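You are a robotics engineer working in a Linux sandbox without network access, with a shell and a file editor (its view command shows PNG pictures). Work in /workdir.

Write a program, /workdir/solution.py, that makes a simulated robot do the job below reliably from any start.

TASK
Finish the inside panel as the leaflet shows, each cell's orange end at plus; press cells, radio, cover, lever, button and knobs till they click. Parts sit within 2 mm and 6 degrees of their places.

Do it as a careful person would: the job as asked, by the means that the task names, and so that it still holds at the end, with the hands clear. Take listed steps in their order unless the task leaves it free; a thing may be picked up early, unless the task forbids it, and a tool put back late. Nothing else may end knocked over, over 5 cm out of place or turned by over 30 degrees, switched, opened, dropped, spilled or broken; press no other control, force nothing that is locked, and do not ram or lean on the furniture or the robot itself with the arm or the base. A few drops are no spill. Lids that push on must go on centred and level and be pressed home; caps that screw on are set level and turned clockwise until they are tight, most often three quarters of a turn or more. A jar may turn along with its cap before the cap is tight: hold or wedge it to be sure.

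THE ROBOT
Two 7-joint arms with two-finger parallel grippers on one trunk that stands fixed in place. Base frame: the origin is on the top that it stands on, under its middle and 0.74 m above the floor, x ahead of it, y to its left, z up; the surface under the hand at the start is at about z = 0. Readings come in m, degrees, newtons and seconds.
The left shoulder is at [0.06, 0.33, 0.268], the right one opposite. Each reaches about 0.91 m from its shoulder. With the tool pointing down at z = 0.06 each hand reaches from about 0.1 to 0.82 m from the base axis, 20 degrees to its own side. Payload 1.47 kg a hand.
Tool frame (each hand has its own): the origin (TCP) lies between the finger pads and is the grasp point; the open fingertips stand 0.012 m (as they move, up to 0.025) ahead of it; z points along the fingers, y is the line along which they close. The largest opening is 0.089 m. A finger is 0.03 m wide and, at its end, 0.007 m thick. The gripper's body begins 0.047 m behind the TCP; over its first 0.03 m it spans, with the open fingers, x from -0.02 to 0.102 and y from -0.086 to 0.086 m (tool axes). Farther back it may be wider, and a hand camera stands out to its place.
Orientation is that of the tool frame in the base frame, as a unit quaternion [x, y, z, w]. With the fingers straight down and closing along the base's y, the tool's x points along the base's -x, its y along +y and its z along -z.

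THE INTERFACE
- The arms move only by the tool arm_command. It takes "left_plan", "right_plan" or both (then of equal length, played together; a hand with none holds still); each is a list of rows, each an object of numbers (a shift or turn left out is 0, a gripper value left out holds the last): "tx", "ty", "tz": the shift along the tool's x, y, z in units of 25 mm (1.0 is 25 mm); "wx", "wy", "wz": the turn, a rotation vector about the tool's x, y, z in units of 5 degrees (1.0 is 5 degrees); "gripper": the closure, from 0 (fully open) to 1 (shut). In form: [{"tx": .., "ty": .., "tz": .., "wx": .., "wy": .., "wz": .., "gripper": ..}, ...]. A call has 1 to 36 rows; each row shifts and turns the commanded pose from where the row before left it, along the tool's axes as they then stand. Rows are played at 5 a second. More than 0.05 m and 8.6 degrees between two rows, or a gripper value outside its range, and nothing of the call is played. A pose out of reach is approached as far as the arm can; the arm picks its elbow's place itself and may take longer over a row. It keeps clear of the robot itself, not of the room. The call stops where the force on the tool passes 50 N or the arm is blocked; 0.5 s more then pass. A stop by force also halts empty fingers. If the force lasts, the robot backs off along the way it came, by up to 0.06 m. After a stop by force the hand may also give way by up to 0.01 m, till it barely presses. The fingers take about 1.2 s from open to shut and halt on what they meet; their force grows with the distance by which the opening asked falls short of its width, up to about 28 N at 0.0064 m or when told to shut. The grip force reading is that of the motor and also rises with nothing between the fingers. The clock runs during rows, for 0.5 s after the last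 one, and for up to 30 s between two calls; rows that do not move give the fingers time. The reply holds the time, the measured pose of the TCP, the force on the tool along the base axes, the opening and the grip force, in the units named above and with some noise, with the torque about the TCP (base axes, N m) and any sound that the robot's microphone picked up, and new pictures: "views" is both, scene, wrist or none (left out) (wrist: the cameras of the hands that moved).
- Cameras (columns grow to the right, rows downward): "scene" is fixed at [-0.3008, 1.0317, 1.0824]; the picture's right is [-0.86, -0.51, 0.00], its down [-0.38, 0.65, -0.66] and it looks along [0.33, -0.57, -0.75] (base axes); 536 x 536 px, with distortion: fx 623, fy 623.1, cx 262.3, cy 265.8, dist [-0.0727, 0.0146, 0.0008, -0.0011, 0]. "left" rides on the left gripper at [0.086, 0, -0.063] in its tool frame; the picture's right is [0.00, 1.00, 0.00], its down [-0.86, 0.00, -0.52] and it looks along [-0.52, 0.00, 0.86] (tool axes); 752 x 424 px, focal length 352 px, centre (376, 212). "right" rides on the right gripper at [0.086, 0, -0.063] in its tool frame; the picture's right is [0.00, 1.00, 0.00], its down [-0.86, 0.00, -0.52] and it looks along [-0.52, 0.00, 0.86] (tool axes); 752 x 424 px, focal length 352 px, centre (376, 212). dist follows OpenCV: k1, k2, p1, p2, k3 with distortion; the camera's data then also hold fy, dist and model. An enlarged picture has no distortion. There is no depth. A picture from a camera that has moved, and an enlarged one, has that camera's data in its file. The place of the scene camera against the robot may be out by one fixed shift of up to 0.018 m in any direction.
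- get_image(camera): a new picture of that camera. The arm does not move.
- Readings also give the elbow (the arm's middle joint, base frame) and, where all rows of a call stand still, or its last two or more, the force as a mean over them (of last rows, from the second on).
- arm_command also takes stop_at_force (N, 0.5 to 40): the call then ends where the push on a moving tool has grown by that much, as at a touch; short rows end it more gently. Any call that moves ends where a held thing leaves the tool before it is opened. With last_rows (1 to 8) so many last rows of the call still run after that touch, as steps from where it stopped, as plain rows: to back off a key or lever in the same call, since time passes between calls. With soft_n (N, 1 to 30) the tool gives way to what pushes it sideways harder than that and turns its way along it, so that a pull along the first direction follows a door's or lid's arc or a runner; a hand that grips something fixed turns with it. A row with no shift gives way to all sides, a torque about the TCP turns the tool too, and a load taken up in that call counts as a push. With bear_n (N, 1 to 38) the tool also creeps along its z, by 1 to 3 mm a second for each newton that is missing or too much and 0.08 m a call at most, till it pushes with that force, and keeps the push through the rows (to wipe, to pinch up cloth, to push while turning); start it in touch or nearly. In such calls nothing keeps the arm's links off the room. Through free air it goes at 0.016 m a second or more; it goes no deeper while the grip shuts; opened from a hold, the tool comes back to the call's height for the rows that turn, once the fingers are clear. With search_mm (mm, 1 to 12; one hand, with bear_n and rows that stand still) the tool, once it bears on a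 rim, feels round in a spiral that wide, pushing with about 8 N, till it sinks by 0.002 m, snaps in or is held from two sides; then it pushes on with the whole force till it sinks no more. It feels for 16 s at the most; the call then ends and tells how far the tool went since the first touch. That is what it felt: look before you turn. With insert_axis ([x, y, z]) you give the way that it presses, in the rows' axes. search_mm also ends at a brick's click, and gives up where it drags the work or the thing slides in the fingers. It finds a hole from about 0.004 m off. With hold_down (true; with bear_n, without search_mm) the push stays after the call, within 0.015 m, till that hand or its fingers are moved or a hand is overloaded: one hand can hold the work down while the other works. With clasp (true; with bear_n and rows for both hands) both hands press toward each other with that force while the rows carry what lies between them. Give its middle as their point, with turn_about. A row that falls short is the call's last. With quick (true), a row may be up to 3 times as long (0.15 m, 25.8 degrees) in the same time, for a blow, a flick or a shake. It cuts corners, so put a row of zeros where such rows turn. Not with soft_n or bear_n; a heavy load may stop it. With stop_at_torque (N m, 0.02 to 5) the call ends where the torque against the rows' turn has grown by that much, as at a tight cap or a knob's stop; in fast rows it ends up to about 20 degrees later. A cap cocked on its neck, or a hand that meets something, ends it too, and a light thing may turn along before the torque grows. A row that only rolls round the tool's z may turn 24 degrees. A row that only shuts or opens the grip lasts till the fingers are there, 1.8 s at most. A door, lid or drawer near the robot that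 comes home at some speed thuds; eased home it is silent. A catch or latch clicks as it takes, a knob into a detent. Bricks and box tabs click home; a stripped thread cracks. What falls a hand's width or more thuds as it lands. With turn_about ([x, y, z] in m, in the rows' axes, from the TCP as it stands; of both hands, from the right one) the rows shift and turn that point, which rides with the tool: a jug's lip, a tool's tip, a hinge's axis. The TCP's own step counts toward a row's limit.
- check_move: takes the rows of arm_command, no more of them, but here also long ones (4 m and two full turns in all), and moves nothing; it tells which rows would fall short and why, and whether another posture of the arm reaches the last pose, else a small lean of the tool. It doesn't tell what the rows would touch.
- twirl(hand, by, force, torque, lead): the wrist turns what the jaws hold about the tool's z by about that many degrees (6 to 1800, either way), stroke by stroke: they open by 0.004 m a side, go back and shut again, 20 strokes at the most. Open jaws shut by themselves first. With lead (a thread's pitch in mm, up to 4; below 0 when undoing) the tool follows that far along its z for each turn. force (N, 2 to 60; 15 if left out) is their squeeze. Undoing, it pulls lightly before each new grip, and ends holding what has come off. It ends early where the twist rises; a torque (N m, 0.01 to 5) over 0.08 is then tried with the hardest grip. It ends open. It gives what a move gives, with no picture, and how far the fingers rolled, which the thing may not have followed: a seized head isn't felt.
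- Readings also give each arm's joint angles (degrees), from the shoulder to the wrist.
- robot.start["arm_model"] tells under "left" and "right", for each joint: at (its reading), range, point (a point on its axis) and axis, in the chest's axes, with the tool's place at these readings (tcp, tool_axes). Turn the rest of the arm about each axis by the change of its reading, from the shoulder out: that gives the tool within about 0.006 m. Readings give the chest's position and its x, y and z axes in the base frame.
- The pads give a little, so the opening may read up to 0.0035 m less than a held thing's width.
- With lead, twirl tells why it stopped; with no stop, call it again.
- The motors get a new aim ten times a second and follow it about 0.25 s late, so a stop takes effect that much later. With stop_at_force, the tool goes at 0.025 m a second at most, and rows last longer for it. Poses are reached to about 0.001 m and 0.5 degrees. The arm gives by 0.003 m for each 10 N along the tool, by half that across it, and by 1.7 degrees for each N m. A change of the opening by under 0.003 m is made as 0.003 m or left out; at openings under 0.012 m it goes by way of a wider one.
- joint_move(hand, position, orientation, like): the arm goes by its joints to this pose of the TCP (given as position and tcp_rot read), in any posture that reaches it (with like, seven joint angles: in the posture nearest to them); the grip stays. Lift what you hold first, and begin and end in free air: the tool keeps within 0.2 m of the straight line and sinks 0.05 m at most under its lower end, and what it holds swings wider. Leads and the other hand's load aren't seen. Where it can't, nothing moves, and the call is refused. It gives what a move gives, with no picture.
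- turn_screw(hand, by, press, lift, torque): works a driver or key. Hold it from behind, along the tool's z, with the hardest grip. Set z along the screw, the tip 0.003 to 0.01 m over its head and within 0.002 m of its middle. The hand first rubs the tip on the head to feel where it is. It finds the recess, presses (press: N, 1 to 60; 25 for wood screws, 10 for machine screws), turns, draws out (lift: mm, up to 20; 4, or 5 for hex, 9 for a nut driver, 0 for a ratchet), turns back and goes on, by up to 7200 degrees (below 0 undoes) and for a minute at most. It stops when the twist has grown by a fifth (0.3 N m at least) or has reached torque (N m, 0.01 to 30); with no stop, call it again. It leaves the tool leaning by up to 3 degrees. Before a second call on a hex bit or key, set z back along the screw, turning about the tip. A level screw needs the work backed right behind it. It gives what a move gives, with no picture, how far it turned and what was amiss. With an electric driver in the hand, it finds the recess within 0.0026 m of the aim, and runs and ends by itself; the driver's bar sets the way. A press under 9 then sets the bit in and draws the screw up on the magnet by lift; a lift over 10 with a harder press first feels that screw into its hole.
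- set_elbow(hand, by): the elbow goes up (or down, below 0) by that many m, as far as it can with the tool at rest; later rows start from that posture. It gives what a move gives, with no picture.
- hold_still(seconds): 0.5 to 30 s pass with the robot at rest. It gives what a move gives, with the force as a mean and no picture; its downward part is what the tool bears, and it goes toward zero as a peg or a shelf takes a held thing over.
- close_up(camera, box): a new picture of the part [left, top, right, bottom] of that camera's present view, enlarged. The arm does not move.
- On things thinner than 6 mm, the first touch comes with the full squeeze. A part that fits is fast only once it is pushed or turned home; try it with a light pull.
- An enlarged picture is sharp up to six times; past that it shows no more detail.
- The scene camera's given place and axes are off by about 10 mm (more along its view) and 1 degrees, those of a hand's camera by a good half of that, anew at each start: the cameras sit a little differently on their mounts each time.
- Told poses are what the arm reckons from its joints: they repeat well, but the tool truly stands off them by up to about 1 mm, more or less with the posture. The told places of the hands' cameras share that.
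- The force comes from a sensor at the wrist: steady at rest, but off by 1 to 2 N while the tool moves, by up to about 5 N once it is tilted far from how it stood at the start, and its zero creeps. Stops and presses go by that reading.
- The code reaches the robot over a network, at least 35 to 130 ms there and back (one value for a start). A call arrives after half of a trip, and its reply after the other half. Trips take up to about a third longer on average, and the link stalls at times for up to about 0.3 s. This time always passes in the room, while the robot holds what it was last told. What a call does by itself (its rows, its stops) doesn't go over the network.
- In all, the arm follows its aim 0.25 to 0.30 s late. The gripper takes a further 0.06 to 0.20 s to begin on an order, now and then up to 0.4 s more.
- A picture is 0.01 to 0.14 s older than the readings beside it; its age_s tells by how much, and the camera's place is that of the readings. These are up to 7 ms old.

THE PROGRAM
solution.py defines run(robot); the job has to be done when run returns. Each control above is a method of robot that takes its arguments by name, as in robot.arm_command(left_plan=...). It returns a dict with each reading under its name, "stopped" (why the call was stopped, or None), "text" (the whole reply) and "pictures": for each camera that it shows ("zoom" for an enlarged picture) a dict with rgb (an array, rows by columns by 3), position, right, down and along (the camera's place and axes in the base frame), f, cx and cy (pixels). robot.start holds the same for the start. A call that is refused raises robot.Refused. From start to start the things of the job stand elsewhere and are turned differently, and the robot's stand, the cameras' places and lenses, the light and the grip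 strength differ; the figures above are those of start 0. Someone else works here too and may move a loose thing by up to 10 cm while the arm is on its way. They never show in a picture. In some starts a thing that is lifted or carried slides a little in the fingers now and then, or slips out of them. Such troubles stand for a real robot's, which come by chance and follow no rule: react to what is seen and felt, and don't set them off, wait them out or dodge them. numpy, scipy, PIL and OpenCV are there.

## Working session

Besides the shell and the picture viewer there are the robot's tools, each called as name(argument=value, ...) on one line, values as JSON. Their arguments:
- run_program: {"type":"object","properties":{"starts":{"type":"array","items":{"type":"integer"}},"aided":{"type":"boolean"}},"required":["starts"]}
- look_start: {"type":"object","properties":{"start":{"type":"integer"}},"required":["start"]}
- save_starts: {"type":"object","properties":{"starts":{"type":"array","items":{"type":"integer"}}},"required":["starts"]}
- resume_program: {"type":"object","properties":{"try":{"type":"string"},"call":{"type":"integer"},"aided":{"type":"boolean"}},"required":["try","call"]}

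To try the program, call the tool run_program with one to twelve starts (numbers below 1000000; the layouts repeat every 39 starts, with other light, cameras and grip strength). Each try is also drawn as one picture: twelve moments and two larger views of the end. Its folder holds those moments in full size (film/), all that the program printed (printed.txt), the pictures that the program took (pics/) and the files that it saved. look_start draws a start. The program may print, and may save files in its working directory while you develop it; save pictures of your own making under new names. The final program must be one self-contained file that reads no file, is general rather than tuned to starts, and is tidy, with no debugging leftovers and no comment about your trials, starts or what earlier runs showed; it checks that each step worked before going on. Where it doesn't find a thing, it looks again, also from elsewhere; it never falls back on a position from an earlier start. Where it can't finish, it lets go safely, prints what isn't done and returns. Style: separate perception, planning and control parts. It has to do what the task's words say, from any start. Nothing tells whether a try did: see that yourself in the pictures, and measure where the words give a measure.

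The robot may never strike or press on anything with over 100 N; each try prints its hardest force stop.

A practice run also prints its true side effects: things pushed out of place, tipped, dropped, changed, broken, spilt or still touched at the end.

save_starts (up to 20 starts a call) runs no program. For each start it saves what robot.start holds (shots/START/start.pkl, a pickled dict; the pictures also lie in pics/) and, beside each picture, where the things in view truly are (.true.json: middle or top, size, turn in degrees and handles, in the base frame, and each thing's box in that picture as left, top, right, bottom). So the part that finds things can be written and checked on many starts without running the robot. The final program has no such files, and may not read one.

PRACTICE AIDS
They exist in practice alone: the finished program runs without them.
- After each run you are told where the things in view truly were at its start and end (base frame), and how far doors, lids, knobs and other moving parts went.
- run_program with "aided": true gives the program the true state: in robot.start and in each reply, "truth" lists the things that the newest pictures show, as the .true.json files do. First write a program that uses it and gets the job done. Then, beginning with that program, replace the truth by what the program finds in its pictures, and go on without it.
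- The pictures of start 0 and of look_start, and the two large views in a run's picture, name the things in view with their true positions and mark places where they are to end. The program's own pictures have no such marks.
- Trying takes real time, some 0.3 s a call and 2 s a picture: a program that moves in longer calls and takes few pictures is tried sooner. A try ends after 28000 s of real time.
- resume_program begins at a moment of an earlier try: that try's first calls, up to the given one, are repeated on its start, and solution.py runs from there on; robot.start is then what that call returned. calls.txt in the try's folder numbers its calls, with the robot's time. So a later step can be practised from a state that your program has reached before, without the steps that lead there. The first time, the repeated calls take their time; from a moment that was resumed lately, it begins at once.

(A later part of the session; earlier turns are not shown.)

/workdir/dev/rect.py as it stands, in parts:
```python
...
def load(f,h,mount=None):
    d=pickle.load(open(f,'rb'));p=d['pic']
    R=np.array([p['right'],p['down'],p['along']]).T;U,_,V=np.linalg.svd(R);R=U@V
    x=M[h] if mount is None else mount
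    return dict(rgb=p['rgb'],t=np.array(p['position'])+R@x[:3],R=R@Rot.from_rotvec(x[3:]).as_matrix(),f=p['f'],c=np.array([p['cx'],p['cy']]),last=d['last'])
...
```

View /workdir/start0/pics/000_scene.png

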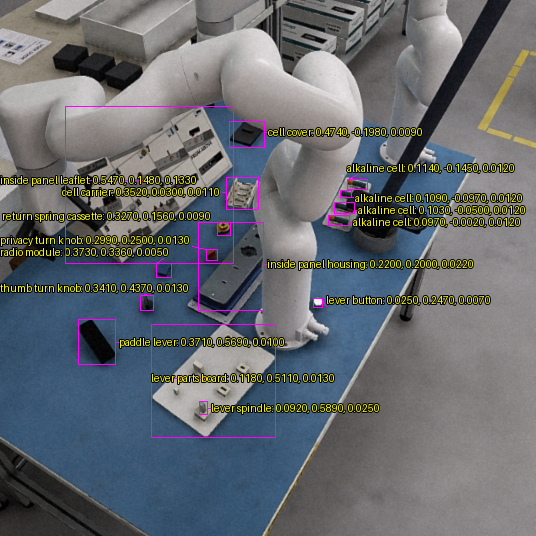

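View /workdir/dev/leaf_all.png

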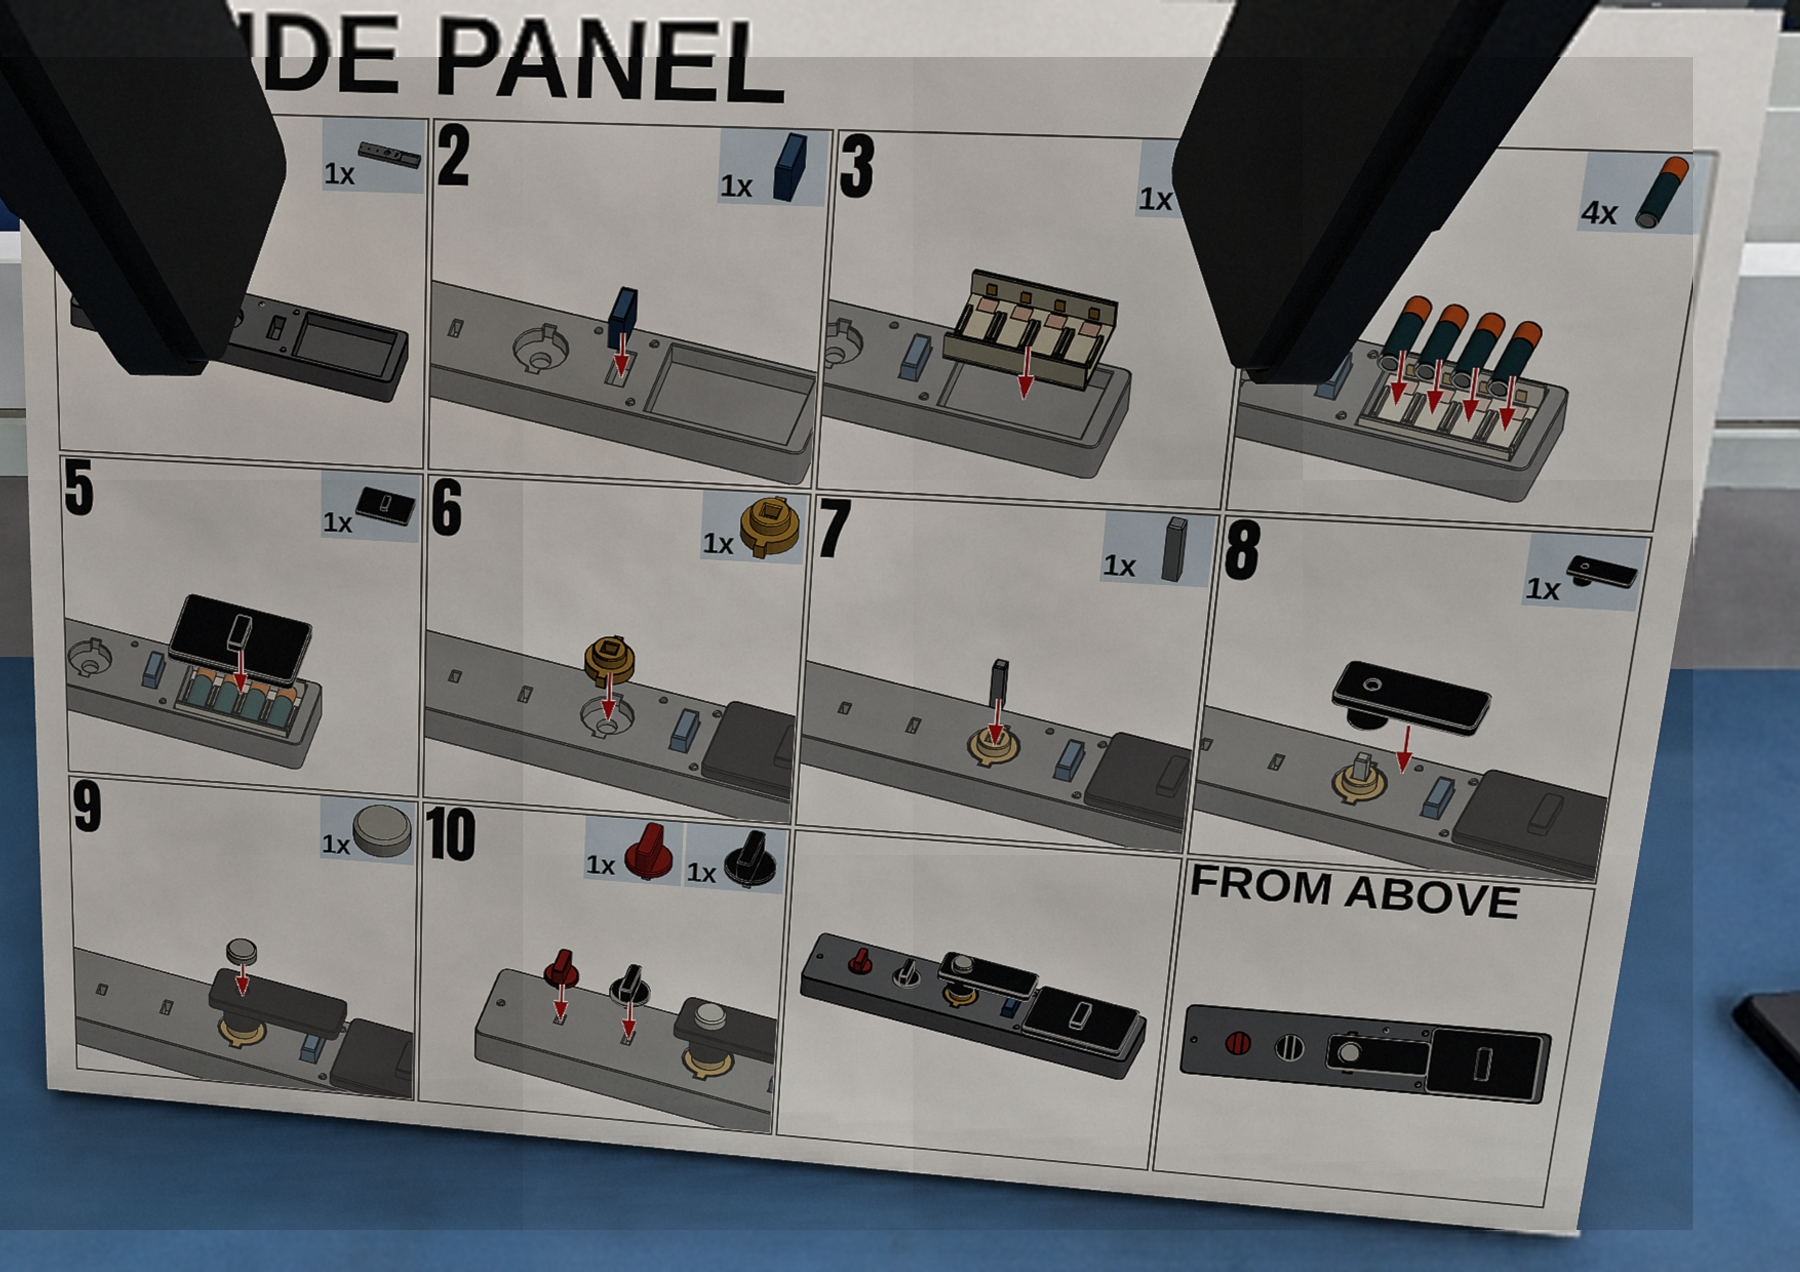

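```bash
cd /workdir; cat dev/layouts.py; python3 -c "
import json,glob
for n in range(39):
    T={}
    for f in glob.glob(f'shots/{n}/pics/*.true.json'):
        d=json.load(open(f))
        d=d if isinstance(d,list) else d.get('things',d)
        for t in d: T[t['name']]=t
    if n==0: print(json.dumps(list(T.values())[:3]), list(T))
"; ls runs/005_start0 runs/008_start0
```

```text
import json,pickle,numpy as np,cv2
from PIL import Image, ImageDraw
W=420
sheet=Image.new('RGB',(W*5,300*4),'white')
import sys
a=int(sys.argv[1])
for i,s in enumerate(range(a,min(a+20,39))):
    d=json.load(open(f'shots/{s}/pics/000_scene.true.json'))
    st=pickle.load(open(f'shots/{s}/start.pkl','rb'))
    im=Image.new('RGB',(W,300),'white');dr=ImageDraw.Draw(im)
    P=lambda x,y:(W/2-y*280,270-x*280)
    for y in (.33,-.33):
        c=P(.06,y);dr.ellipse([c[0]-18,c[1]-18,c[0]+18,c[1]+18],outline='gray')
    for t in d['things']:
        c=np.array(t.get('centre',t.get('top',[0,0]))[:2]);a_=np.radians(t.get('yaw',0));sx,sy=t.get('size',[.03,.03])[:2]
        R=np.array([[np.cos(a_),-np.sin(a_)],[np.sin(a_),np.cos(a_)]])
        pts=[P(*(c+R@np.array([u*sx/2,v*sy/2]))) for u,v in((1,1),(1,-1),(-1,-1),(-1,1))]
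        col={'cell carrier':'orange','return spring cassette':'gold','radio module':'blue','alkaline cell':'teal','cell cover':'black','paddle lever':'purple','lever button':'magenta','thumb turn knob':'black','privacy turn knob':'red','inside panel housing':'green'}.get(t['name'],'gray')
        dr.polygon(pts,outline=col)
        dr.line([P(*c),P(*(c+R@np.array([sx/2,0])))],fill=col)
    for h in('left','right'):
        c=P(*st[h+'_position'][:2]);dr.text(c,h[0].upper(),fill='red')
    dr.text((2,2),str(s),fill='black');dr.rectangle([0,0,W-1,299],outline='black')
    sheet.paste(im,((i%5)*W,(i//5)*300))
sheet.save(f'dev/lay{a}.png')
[{"name": "cell carrier", "centre": [0.352, 0.03, 0.011], "size": [0.09, 0.058, 0.021], "yaw": -75.0, "tilt": 0, "foot_top_z": [0.0, 0.021]}, {"name": "return spring cassette", "centre": [0.327, 0.156, 0.009], "size": [0.032, 0.04, 0.018], "yaw": 177.0, "tilt": 0, "foot_top_z": [0.0, 0.018]}, {"name": "lever spindle", "centre": [0.092, 0.589, 0.025], "size": [0.008, 0.008, 0.04], "yaw": -96.0, "tilt": 0, "foot_top_z": [0.005, 0.045]}] ['cell carrier', 'return spring cassette', 'lever spindle', 'radio module', 'alkaline cell', 'cell cover', 'paddle lever', 'lever button', 'thumb turn knob', 'privacy turn knob', 'inside panel leaflet', 'inside panel housing', 'lever parts board']
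runs/005_start0:
board_0.pkl
board_0.png
board_1.pkl
board_1.png
calls.txt
carrier_0.pkl
carrier_0.png
carrier_1.pkl
carrier_1.png
carrier_2.pkl
carrier_2.png
cass_0.pkl
cass_0.png
cass_1.pkl
cass_1.png
cass_2.pkl
cass_2.png
cell_0.pkl
cell_0.png
cell_1.pkl
cell_1.png
cell_2.pkl
cell_2.png
cover_0.pkl
cover_0.png
cover_1.pkl
cover_1.png
film
film.png
hous0_0.pkl
hous0_0.png
hous0_1.pkl
hous0_1.png
hous1_0.pkl
hous1_0.png
hous1_1.pkl
hous1_1.png
hous2_0.pkl
hous2_0.png
hous2_1.pkl
hous2_1.png
hous3_0.pkl
hous3_0.png
hous3_1.pkl
hous3_1.png
lever_0.pkl
lever_0.png
lever_1.pkl
lever_1.png
lever_2.pkl
lever_2.png
pics
printed.txt
radio_0.pkl
radio_0.png
radio_1.pkl
radio_1.png
radio_2.pkl
radio_2.png
red_0.pkl
red_0.png
red_1.pkl
red_1.png
red_2.pkl
red_2.png
solution.py
spindle.pkl
spindle.png
thumb_0.pkl
thumb_0.png
thumb_1.pkl
thumb_1.png
thumb_2.pkl
thumb_2.png

runs/008_start0:
board.pkl
board.png
button_120.pkl
button_120.png
calls.txt
carrier_105.pkl
carrier_105.png
carrier_15.pkl
carrier_15.png
cass_87.pkl
cass_87.png
cell_187.pkl
cell_187.png
cover_4.pkl
cover_4.png
film
film.png
lever_-110.pkl
lever_-110.png
pics
printed.txt
red_-105.pkl
red_-105.png
solution.py
spindle_174.pkl
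spindle_174.png
thumb_-135.pkl
thumb_-135.png
thumb_-45.pkl
thumb_-45.png
```

View /workdir/dev/lay0.png

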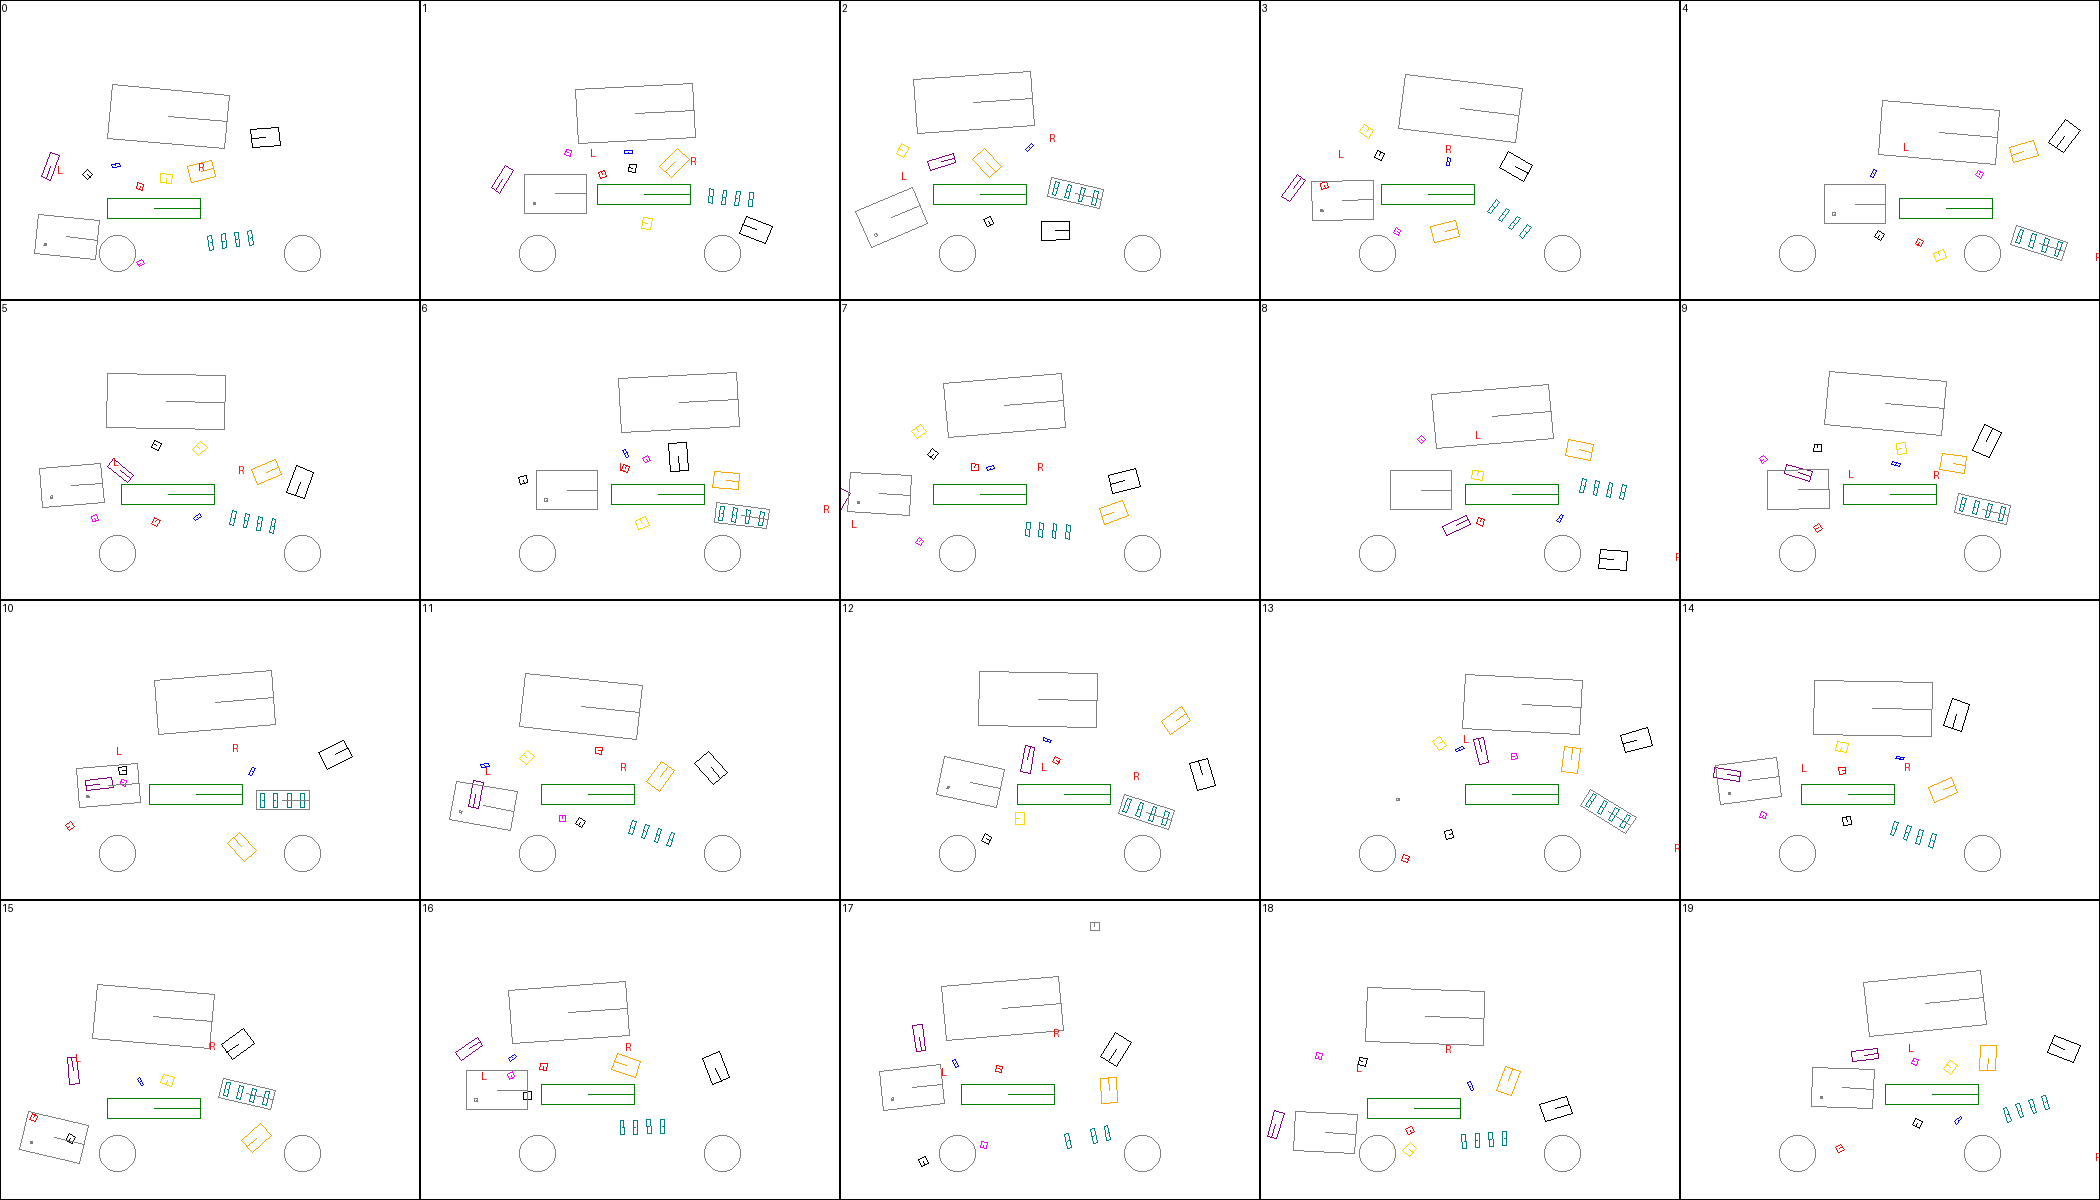

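```bash
cd /workdir; cat dev/mont.py; python3 dev/mont.py dev/m1.png 4 0.6 runs/008_start0/*_*.png runs/008_start0/board.png runs/005_start0/board_0.png runs/005_start0/hous0_0.png runs/005_start0/hous1_0.png runs/005_start0/hous2_1.png runs/005_start0/radio_1.png runs/005_start0/radio_2.png runs/005_start0/cell_1.png runs/005_start0/carrier_0.png
```

```text
import sys,cv2,numpy as np
# usage: mont.py out cols scale files...
out,cols,sc=sys.argv[1],int(sys.argv[2]),float(sys.argv[3])
ims=[]
for f in sys.argv[4:]:
    im=cv2.imread(f)
    if sc!=1: im=cv2.resize(im,None,fx=sc,fy=sc,interpolation=cv2.INTER_AREA)
    cv2.putText(im,f.split('/')[-1][:-4],(3,14),0,.5,(0,255,255),1);ims.append(im)
H=max(i.shape[0] for i in ims);W=max(i.shape[1] for i in ims)
rows=-(-len(ims)//cols)
M=np.zeros((rows*H,cols*W,3),np.uint8)
for k,im in enumerate(ims): M[k//cols*H:k//cols*H+im.shape[0],k%cols*W:k%cols*W+im.shape[1]]=im
cv2.imwrite(out,M)
```

View /workdir/dev/m1.png

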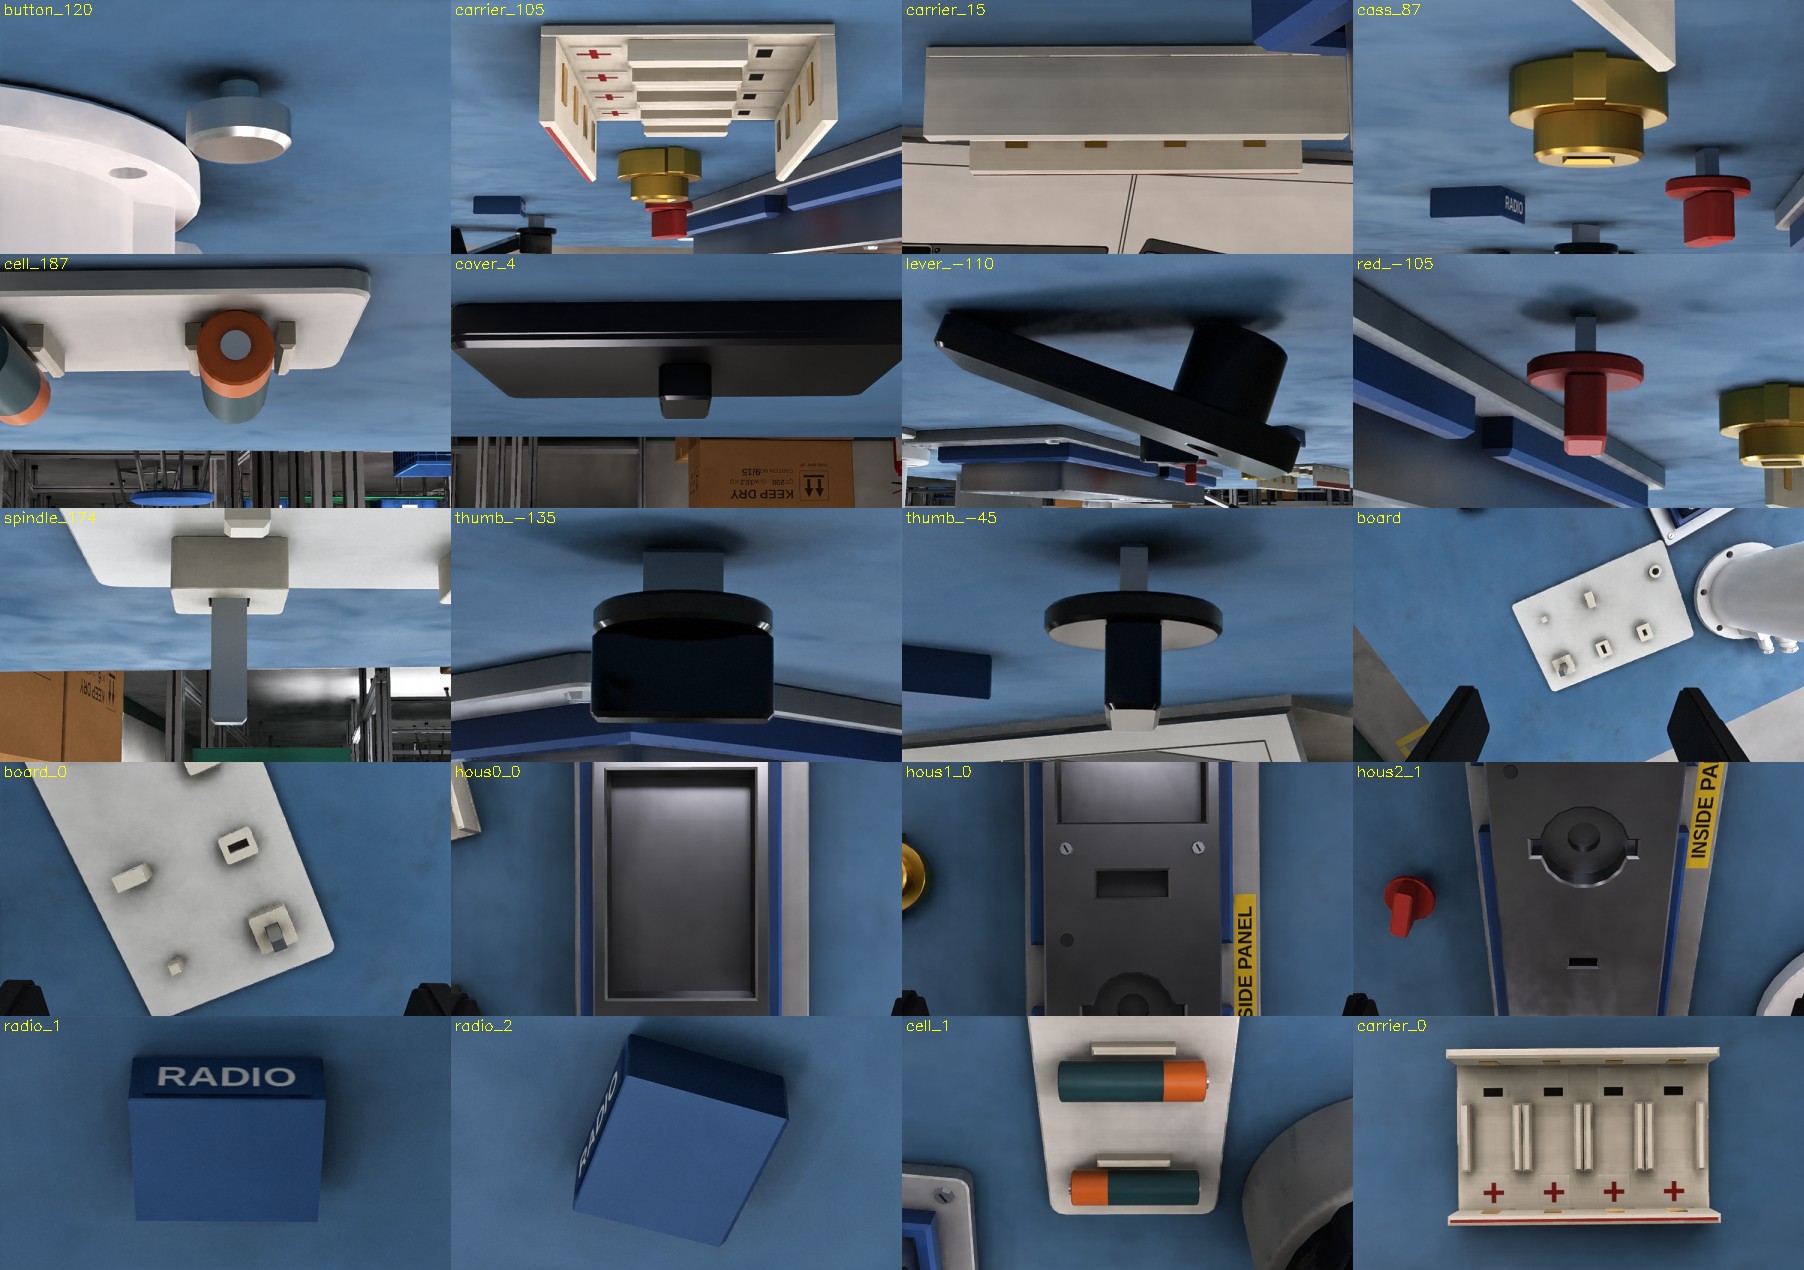

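```bash
cd /workdir; python3 -c "
import pickle,numpy as np
np.set_printoptions(precision=3,suppress=True,linewidth=170)
s=pickle.load(open('shots/0/start.pkl','rb'))
print([k for k in s])
for h in('left','right'):
    m=s['arm_model'][h]
    for k,v in m.items(): print(h,k,np.array(v).tolist())
for n in range(39):
    s=pickle.load(open(f'shots/{n}/start.pkl','rb'))
    print(n,s['chest position'],s['left_position'],s['right_position'],s['left_joint angles'],s['right_joint angles'])
"; cat dev/e6.py; cat runs/009_start0/printed.txt | tail -20
```

```text
['stopped', 'text', 'clock', 'left_position', 'left_tcp_rot', 'left_contact_force', 'left_wrist_torque', 'left_finger_gap', 'left_grip_force', 'left_joint angles', 'left_elbow', 'right_position', 'right_tcp_rot', 'right_contact_force', 'right_wrist_torque', 'right_finger_gap', 'right_grip_force', 'right_joint angles', 'right_elbow', 'chest position', 'chest axes', 'pictures', 'arm_model']
left at [-41.13, -18.35, 5.79, 122.52, 1.87, 75.76, 143.88]
left range [[-175.0, 175.0], [-116.0, 118.0], [-175.0, 175.0], [-3.0, 181.0], [-175.0, 175.0], [-95.0, 178.0], [-175.0, 175.0]]
left point [[0.06, 0.33, 0.0], [0.06, 0.33, 0.0], [-0.0095, 0.2693, 0.2781], [0.0314, 0.298, 0.2946], [0.3165, 0.5027, 0.2854], [0.3165, 0.5027, 0.2854], [0.3779, 0.5475, 0.1883]]
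left axis [[0.0, 0.0, -1.0], [-0.6578, 0.7532, 0.0], [0.2371, 0.2071, -0.9492], [-0.5823, 0.8124, 0.0318], [-0.7832, -0.571, 0.2462], [-0.5891, 0.8081, 0.0002], [0.0002, 0.0, 1.0]]
left slides [False, False, False, False, False, False, False]
left tcp [0.3779, 0.5475, 0.0385]
left tool_axes [[-1.0, 0.0005, 0.0002], [0.0005, 1.0, 0.0], [-0.0002, 0.0, -1.0]]
right at [44.07, 3.45, 4.64, 100.1, -0.34, 76.49, -131.28]
right range [[-175.0, 175.0], [-116.0, 118.0], [-175.0, 175.0], [-3.0, 181.0], [-175.0, 175.0], [-95.0, 178.0], [-175.0, 175.0]]
right point [[0.06, -0.33, 0.0], [0.06, -0.33, 0.0], [0.0727, -0.3177, 0.2925], [0.1072, -0.2783, 0.2894], [0.339, -0.0145, 0.2845], [0.339, -0.0145, 0.2845], [0.3891, 0.0425, 0.1874]]
right axis [[0.0, 0.0, 1.0], [-0.6956, 0.7185, 0.0], [0.0433, 0.0419, 0.9982], [-0.7513, 0.6599, 0.0049], [0.6407, 0.7312, -0.2342], [-0.7522, 0.6589, -0.0009], [0.0003, -0.0011, -1.0]]
right slides [False, False, False, False, False, False, False]
right tcp [0.3891, 0.0424, 0.0376]
right tool_axes [[-1.0, -0.0012, -0.0003], [-0.0012, 1.0, -0.0011], [0.0003, -0.0011, -1.0]]
0 [-0.0002, 0.0001, 0.268] [0.3779, 0.5476, 0.3066] [0.389, 0.0424, 0.3056] [-41.1, -18.3, 5.8, 122.5, 1.9, 75.8, 143.9] [44.1, 3.5, 4.6, 100.1, -0.3, 76.5, -131.3]
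1 [-0.0001, 0.0002, 0.2681] [0.4399, 0.1434, 0.292] [0.4095, -0.2152, 0.3204] [71.6, -14.4, -40.7, 117.6, -9.8, 73.8, -145.5] [78.6, -34.6, -45.4, 121.9, -24.0, 84.4, -138.8]
2 [-0.0, -0.0, 0.2681] [0.3555, 0.5331, 0.3199] [0.4911, 0.0021, 0.3068] [-58.2, -25.1, 19.0, 124.6, 8.1, 79.4, 137.7] [19.4, 13.8, 21.2, 87.8, -5.0, 79.4, -138.9]
3 [0.0, 0.0, 0.268] [0.4359, 0.4704, 0.2792] [0.4542, 0.0894, 0.2762] [-49.0, -16.5, 25.4, 123.7, 7.5, 71.4, 153.0] [43.3, 19.7, 4.3, 83.6, -1.5, 76.7, -132.3]
4 [-0.0, -0.0002, 0.268] [0.4603, -0.0468, 0.2563] [0.0683, -0.7307, 0.3245] [31.8, 14.9, 13.2, 93.9, -3.6, 71.6, -134.3] [-87.7, -15.3, -1.0, 116.9, -0.3, 78.3, 91.5]
5 [-0.0001, 0.0, 0.2677] [0.4059, 0.3468, 0.2951] [0.3791, -0.0982, 0.3448] [65.3, -46.1, -48.5, 128.4, -32.8, 86.7, -150.7] [53.2, -16.9, -14.5, 114.4, -4.2, 82.0, -140.1]
6 [-0.0001, -0.0, 0.268] [0.3897, 0.0394, 0.2824] [0.2378, -0.6888, 0.2917] [31.7, -7.6, 9.1, 116.1, 1.3, 71.3, -139.6] [-69.0, -15.2, 4.7, 122.1, 1.3, 73.0, 115.2]
7 [0.0, 0.0001, 0.268] [0.1859, 0.7103, 0.3329] [0.3885, 0.0467, 0.3106] [-89.7, -15.9, 15.5, 115.5, 4.3, 79.8, 104.6] [42.8, 4.0, 6.3, 98.7, -0.4, 77.4, -130.8]
8 [-0.0, 0.0001, 0.2679] [0.5039, -0.0178, 0.2929] [0.0685, -0.7305, 0.3604] [20.5, 18.3, 21.6, 84.1, -6.8, 78.9, -137.5] [-86.5, -14.8, -2.0, 110.6, -0.5, 84.2, 91.7]
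9 [-0.0002, -0.0002, 0.268] [0.3629, 0.1483, 0.3218] [0.3595, -0.1542, 0.3143] [61.4, -27.3, -23.9, 125.0, -10.9, 80.4, -138.2] [61.6, -28.8, -24.6, 127.0, -11.6, 79.8, -138.1]
10 [-0.0002, -0.0001, 0.2682] [0.448, 0.3346, 0.2814] [0.4566, -0.0778, 0.2794] [-55.4, -26.5, 45.8, 125.1, 19.4, 75.0, 162.1] [27.0, -1.6, 5.4, 110.3, 0.1, 71.2, -147.7]
11 [-0.0, 0.0, 0.2678] [0.3761, 0.5189, 0.3023] [0.3899, 0.0355, 0.3225] [-35.7, -21.6, 4.1, 126.0, 1.5, 75.5, 147.8] [43.1, 2.5, 5.0, 98.4, -0.2, 79.0, -131.9]
12 [-0.0001, 0.0001, 0.2679] [0.3908, 0.0324, 0.2921] [0.3568, -0.2957, 0.3358] [37.6, -6.5, 4.2, 113.5, 0.5, 73.0, -138.3] [70.2, -52.1, -38.6, 128.4, -29.6, 95.7, -139.2]
13 [-0.0, -0.0, 0.268] [0.49, 0.0268, 0.3535] [0.1005, -0.7289, 0.3333] [16.7, 10.7, 21.2, 83.9, -3.9, 86.0, -142.1] [-81.8, -15.2, -2.1, 115.4, -0.5, 79.8, 96.4]
14 [-0.0001, -0.0001, 0.2679] [0.384, 0.3193, 0.3288] [0.3889, -0.0503, 0.2858] [61.6, -44.3, -40.1, 126.6, -26.7, 90.2, -149.6] [36.4, -9.2, 3.7, 117.3, 0.6, 71.7, -140.2]
15 [0.0001, -0.0001, 0.268] [0.4213, 0.483, 0.3007] [0.4628, 0.0028, 0.2654] [-28.8, -16.9, 5.1, 122.2, 1.5, 74.6, 155.7] [29.5, 9.0, 10.9, 99.9, -1.8, 71.2, -139.2]
16 [-0.0002, -0.0001, 0.2679] [0.3555, 0.533, 0.3309] [0.4622, 0.0175, 0.3444] [-58.0, -25.0, 18.6, 122.8, 7.9, 81.1, 137.8] [32.1, 11.1, 10.0, 84.3, -1.9, 84.7, -137.9]
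17 [-0.0001, 0.0001, 0.268] [0.3706, 0.3907, 0.3289] [0.5113, -0.0098, 0.3171] [-44.1, -35.6, 23.8, 129.0, 13.7, 84.3, 154.2] [16.9, 16.1, 22.4, 83.2, -6.2, 81.9, -140.5]
18 [-0.0, -0.0001, 0.2681] [0.3844, 0.406, 0.3323] [0.4541, 0.0882, 0.2584] [-32.4, -29.4, 14.5, 126.3, 7.2, 82.5, 159.5] [43.0, 19.7, 4.5, 86.5, -1.6, 73.8, -132.4]
19 [0.0001, -0.0, 0.268] [0.4582, -0.0638, 0.2306] [0.0693, -0.7311, 0.319] [37.7, 17.5, 8.1, 94.3, -2.5, 68.4, -133.5] [-87.6, -15.3, -1.0, 117.8, -0.2, 77.3, 91.4]
20 [0.0001, -0.0001, 0.2681] [0.3705, 0.1291, 0.3003] [0.3965, -0.2385, 0.2965] [60.6, -23.3, -22.9, 125.9, -9.2, 76.0, -138.4] [75.7, -40.2, -45.0, 128.5, -27.4, 83.2, -138.2]
21 [-0.0001, -0.0, 0.2678] [0.3242, 0.3301, 0.3604] [0.4623, 0.0216, 0.2906] [58.5, -54.1, -31.6, 128.0, -25.5, 100.5, -146.3] [33.1, 11.1, 9.1, 93.1, -1.8, 76.0, -137.6]
22 [0.0, -0.0001, 0.268] [0.4613, -0.0325, 0.2311] [0.0686, -0.7302, 0.3503] [8.3, 16.7, 38.5, 99.3, -11.3, 67.9, -130.2] [-86.5, -15.0, -1.9, 112.4, -0.5, 82.6, 91.7]
23 [0.0001, 0.0, 0.268] [0.4623, -0.0124, 0.3475] [0.4058, -0.4461, 0.3356] [31.5, 10.5, 10.2, 84.6, -1.8, 85.0, -138.4] [-62.3, -27.8, 33.8, 120.5, 15.3, 83.5, 146.7]
24 [-0.0002, -0.0, 0.2683] [0.4242, 0.482, 0.2874] [0.4617, 0.0277, 0.3234] [-43.5, -17.1, 18.4, 123.7, 5.6, 72.7, 152.5] [34.7, 11.9, 8.0, 86.6, -1.7, 81.5, -137.3]
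25 [0.0002, -0.0, 0.268] [0.3646, 0.2855, 0.3611] [0.4603, -0.0461, 0.258] [70.0, -47.1, -37.3, 122.9, -26.6, 96.8, -140.7] [27.1, 3.0, 8.5, 108.4, -0.5, 68.6, -144.3]
26 [-0.0001, 0.0001, 0.2681] [0.416, 0.2036, 0.2724] [0.3845, -0.0762, 0.3221] [83.4, -34.7, -51.5, 127.6, -27.2, 77.1, -136.1] [43.7, -13.2, -5.0, 115.4, -1.2, 77.7, -140.9]
27 [0.0, 0.0001, 0.268] [0.4859, 0.2697, 0.3213] [0.3767, -0.1054, 0.3114] [112.0, -61.4, -60.9, 106.9, -52.8, 105.7, -128.2] [50.0, -18.2, -12.4, 121.3, -4.1, 76.5, -141.0]
28 [-0.0001, 0.0, 0.2678] [0.4623, -0.0218, 0.3501] [0.3276, -0.3268, 0.3537] [37.6, 11.8, 4.2, 82.3, -0.9, 86.0, -138.2] [63.1, -56.1, -33.6, 128.6, -27.9, 101.1, -143.0]
29 [-0.0001, -0.0002, 0.268] [0.3762, 0.465, 0.3229] [0.4628, 0.0054, 0.2585] [-47.8, -28.3, 19.2, 126.4, 9.1, 80.7, 147.8] [29.5, 9.6, 11.2, 100.3, -2.0, 70.3, -138.7]
30 [0.0001, -0.0001, 0.2679] [0.3853, -0.0702, 0.3334] [0.0693, -0.7301, 0.3216] [48.3, 7.4, 2.8, 90.7, -0.4, 81.9, -128.8] [-87.5, -15.3, -1.1, 117.4, -0.3, 78.0, 91.5]
31 [0.0001, -0.0001, 0.2679] [0.3875, -0.0565, 0.3203] [0.0685, -0.7307, 0.3298] [44.9, 5.4, 5.2, 95.4, -0.5, 79.2, -129.9] [-79.5, -15.4, -8.0, 116.0, -2.2, 79.3, 93.2]
32 [-0.0001, 0.0, 0.2679] [0.0681, 0.7309, 0.3509] [0.4624, 0.022, 0.3007] [-86.5, -15.0, -2.0, 112.3, -0.5, 82.6, 91.6] [36.1, 10.9, 5.8, 91.7, -1.3, 77.4, -137.9]
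33 [-0.0, -0.0001, 0.2679] [0.3878, -0.054, 0.3393] [0.0684, -0.73, 0.2644] [45.6, 5.2, 4.2, 92.5, -0.4, 82.3, -130.2] [-84.8, -14.6, -3.6, 126.1, -0.9, 68.6, 92.1]
34 [-0.0002, 0.0, 0.268] [0.3466, 0.1818, 0.3475] [0.3708, -0.1259, 0.3359] [52.6, -32.2, -18.2, 125.1, -9.6, 85.8, -142.3] [61.3, -22.8, -22.6, 119.7, -8.6, 81.7, -138.5]
35 [-0.0, -0.0, 0.268] [0.4218, 0.3273, 0.2807] [0.3838, -0.0744, 0.3548] [-57.8, -35.5, 46.1, 129.1, 25.1, 78.4, 156.9] [39.3, -12.6, -0.9, 109.4, -0.1, 83.2, -141.7]
36 [0.0002, 0.0001, 0.2679] [0.4585, 0.0624, 0.2308] [0.4102, -0.3944, 0.3282] [26.3, 2.0, 7.7, 114.2, -0.4, 63.9, -145.9] [-60.3, -32.3, 37.6, 123.0, 19.1, 83.9, 150.7]
37 [0.0001, 0.0003, 0.268] [0.3871, 0.2537, 0.2996] [0.3877, -0.0555, 0.3041] [69.6, -40.9, -41.4, 130.1, -25.8, 83.6, -141.0] [35.7, -10.1, 3.9, 115.2, 0.7, 74.9, -140.7]
38 [-0.0001, 0.0, 0.2678] [0.1862, 0.7099, 0.304] [0.3907, 0.0309, 0.3359] [-77.4, -15.3, 5.1, 120.2, 1.4, 75.1, 107.2] [43.1, 2.0, 4.6, 97.0, -0.2, 81.0, -132.5]
def run(robot):
    b = Bot(robot)
    A=Arm(robot.start,'right')
    def goq(q):
        p,R,*_=A.fk(np.radians(q))
        try:
            b.call('joint_move',hand='right',position=[float(x) for x in p[0]],orientation=[float(x) for x in Rot.from_matrix(R[0]).as_quat()],like=[float(x) for x in q])
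        except robot.Refused as e: print(e)
        print(b.last['right_joint angles'])
    goq([-90,0,0,90,0,90,0])
    p,R=view_pose([0.06,-0.45,0.33],.75,-150,-59)
    jm(b,'left',np.array([0.4,0.3,.35]),down(-60))
    R=down(-110,-59);jm(b,'left',np.array([0.33,0.35,.33])-R@CAM,R)
    goq([-20,0,0,90,0,90,0]);b.shot('left','arm_side')
    goq([-110,0,0,90,0,90,0]);b.shot('left','arm_back')
    goq([70,-20,0,90,0,90,0]);b.shot('left','arm_front')
    goq([-20,0,0,90,0,90,0])
    R=down(-125,-50);jm(b,'left',np.array([0.2,0.22,.2])-R@CAM,R);b.shot('left','mast1')
    R=down(-170,-50);jm(b,'left',np.array([0.35,0.03,.2])-R@CAM,R);b.shot('left','mast2')
    b.shot('scene','scene')
[-78.8, -0.1, -11.4, 90.1, 0.1, 89.8, 0.0]
jm left [0.4  0.3  0.35] err [ 0.3 -0.7 -0.1] None like [  1. -26.   3. 122.   1.  84. 124.] got [ -1. -26.   4. 122.   2.  84. 123.] t 6.7
jm left [0.296 0.258 0.371] err [ 0.5 -0.   0.3] None like [-27. -25.   0. 130.  42. 118.  49.] got [-27. -25.   0. 130.  42. 118.  49.] t 9.1
[-39.1, -0.1, 18.8, 90.1, 0.2, 90.0, -0.4]
[-78.9, 0.4, -31.6, 89.6, 0.4, 90.0, -0.6]
[67.1, -19.8, 2.0, 89.7, 1.0, 90.4, -0.9]
[-9.4, 0.0, -10.7, 90.1, 0.0, 90.0, 0.0]
jm left [0.141 0.135 0.225] err [-0.  -0.2  0. ] None like [ 10. -59.   1. 170.  45.  94.  58.] got [ 10. -59.   1. 170.  45.  94.  58.] t 25.6
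jm left [0.248 0.012 0.225] err [ 0.4  0.5 -0.1] None like [ 39.   6.  -2. 118.  34.  95.  38.] got [ 36.   6.   1. 118.  34.  95.  38.] t 28.8
```

```bash
cd /workdir; ls runs/009_start0 runs/006_start0; python3 dev/mont.py dev/m1.png 2 1 runs/009_start0/arm_*.png runs/009_start0/mast*.png
```

```text
runs/006_start0:
cal_left_0.pkl
cal_left_0.png
cal_left_1.pkl
cal_left_1.png
cal_left_2.pkl
cal_left_2.png
cal_left_3.pkl
cal_left_3.png
cal_left_4.pkl
cal_left_4.png
cal_left_5.pkl
cal_left_5.png
cal_left_6.pkl
cal_left_6.png
cal_right_0.pkl
cal_right_0.png
cal_right_1.pkl
cal_right_1.png
cal_right_2.pkl
cal_right_2.png
cal_right_4.pkl
cal_right_4.png
cal_right_5.pkl
cal_right_5.png
calls.txt
film
film.png
gfront.pkl
gfront.png
gfront_0.2.pkl
gfront_0.2.png
gfront_0.4.pkl
gfront_0.4.png
gfront_0.6.pkl
gfront_0.6.png
gfront_0.7.pkl
gfront_0.7.png
gfront_0.8.pkl
gfront_0.8.png
gfront_0.9.pkl
gfront_0.9.png
gfront_0.pkl
gfront_0.png
gfront_1.pkl
gfront_1.png
gown_0.2.pkl
gown_0.2.png
gown_0.4.pkl
gown_0.4.png
gown_0.6.pkl
gown_0.6.png
gown_0.7.pkl
gown_0.7.png
gown_0.8.pkl
gown_0.8.png
gown_0.9.pkl
gown_0.9.png
gown_0.pkl
gown_0.png
gown_1.pkl
gown_1.png
gside.pkl
gside.png
gside_z.pkl
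gside_z.png
pics
printed.txt
solution.py

runs/009_start0:
arm_back.pkl
arm_back.png
arm_front.pkl
arm_front.png
arm_side.pkl
arm_side.png
calls.txt
film
film.png
mast1.pkl
mast1.png
mast2.pkl
mast2.png
pics
printed.txt
scene.pkl
scene.png
solution.py
```

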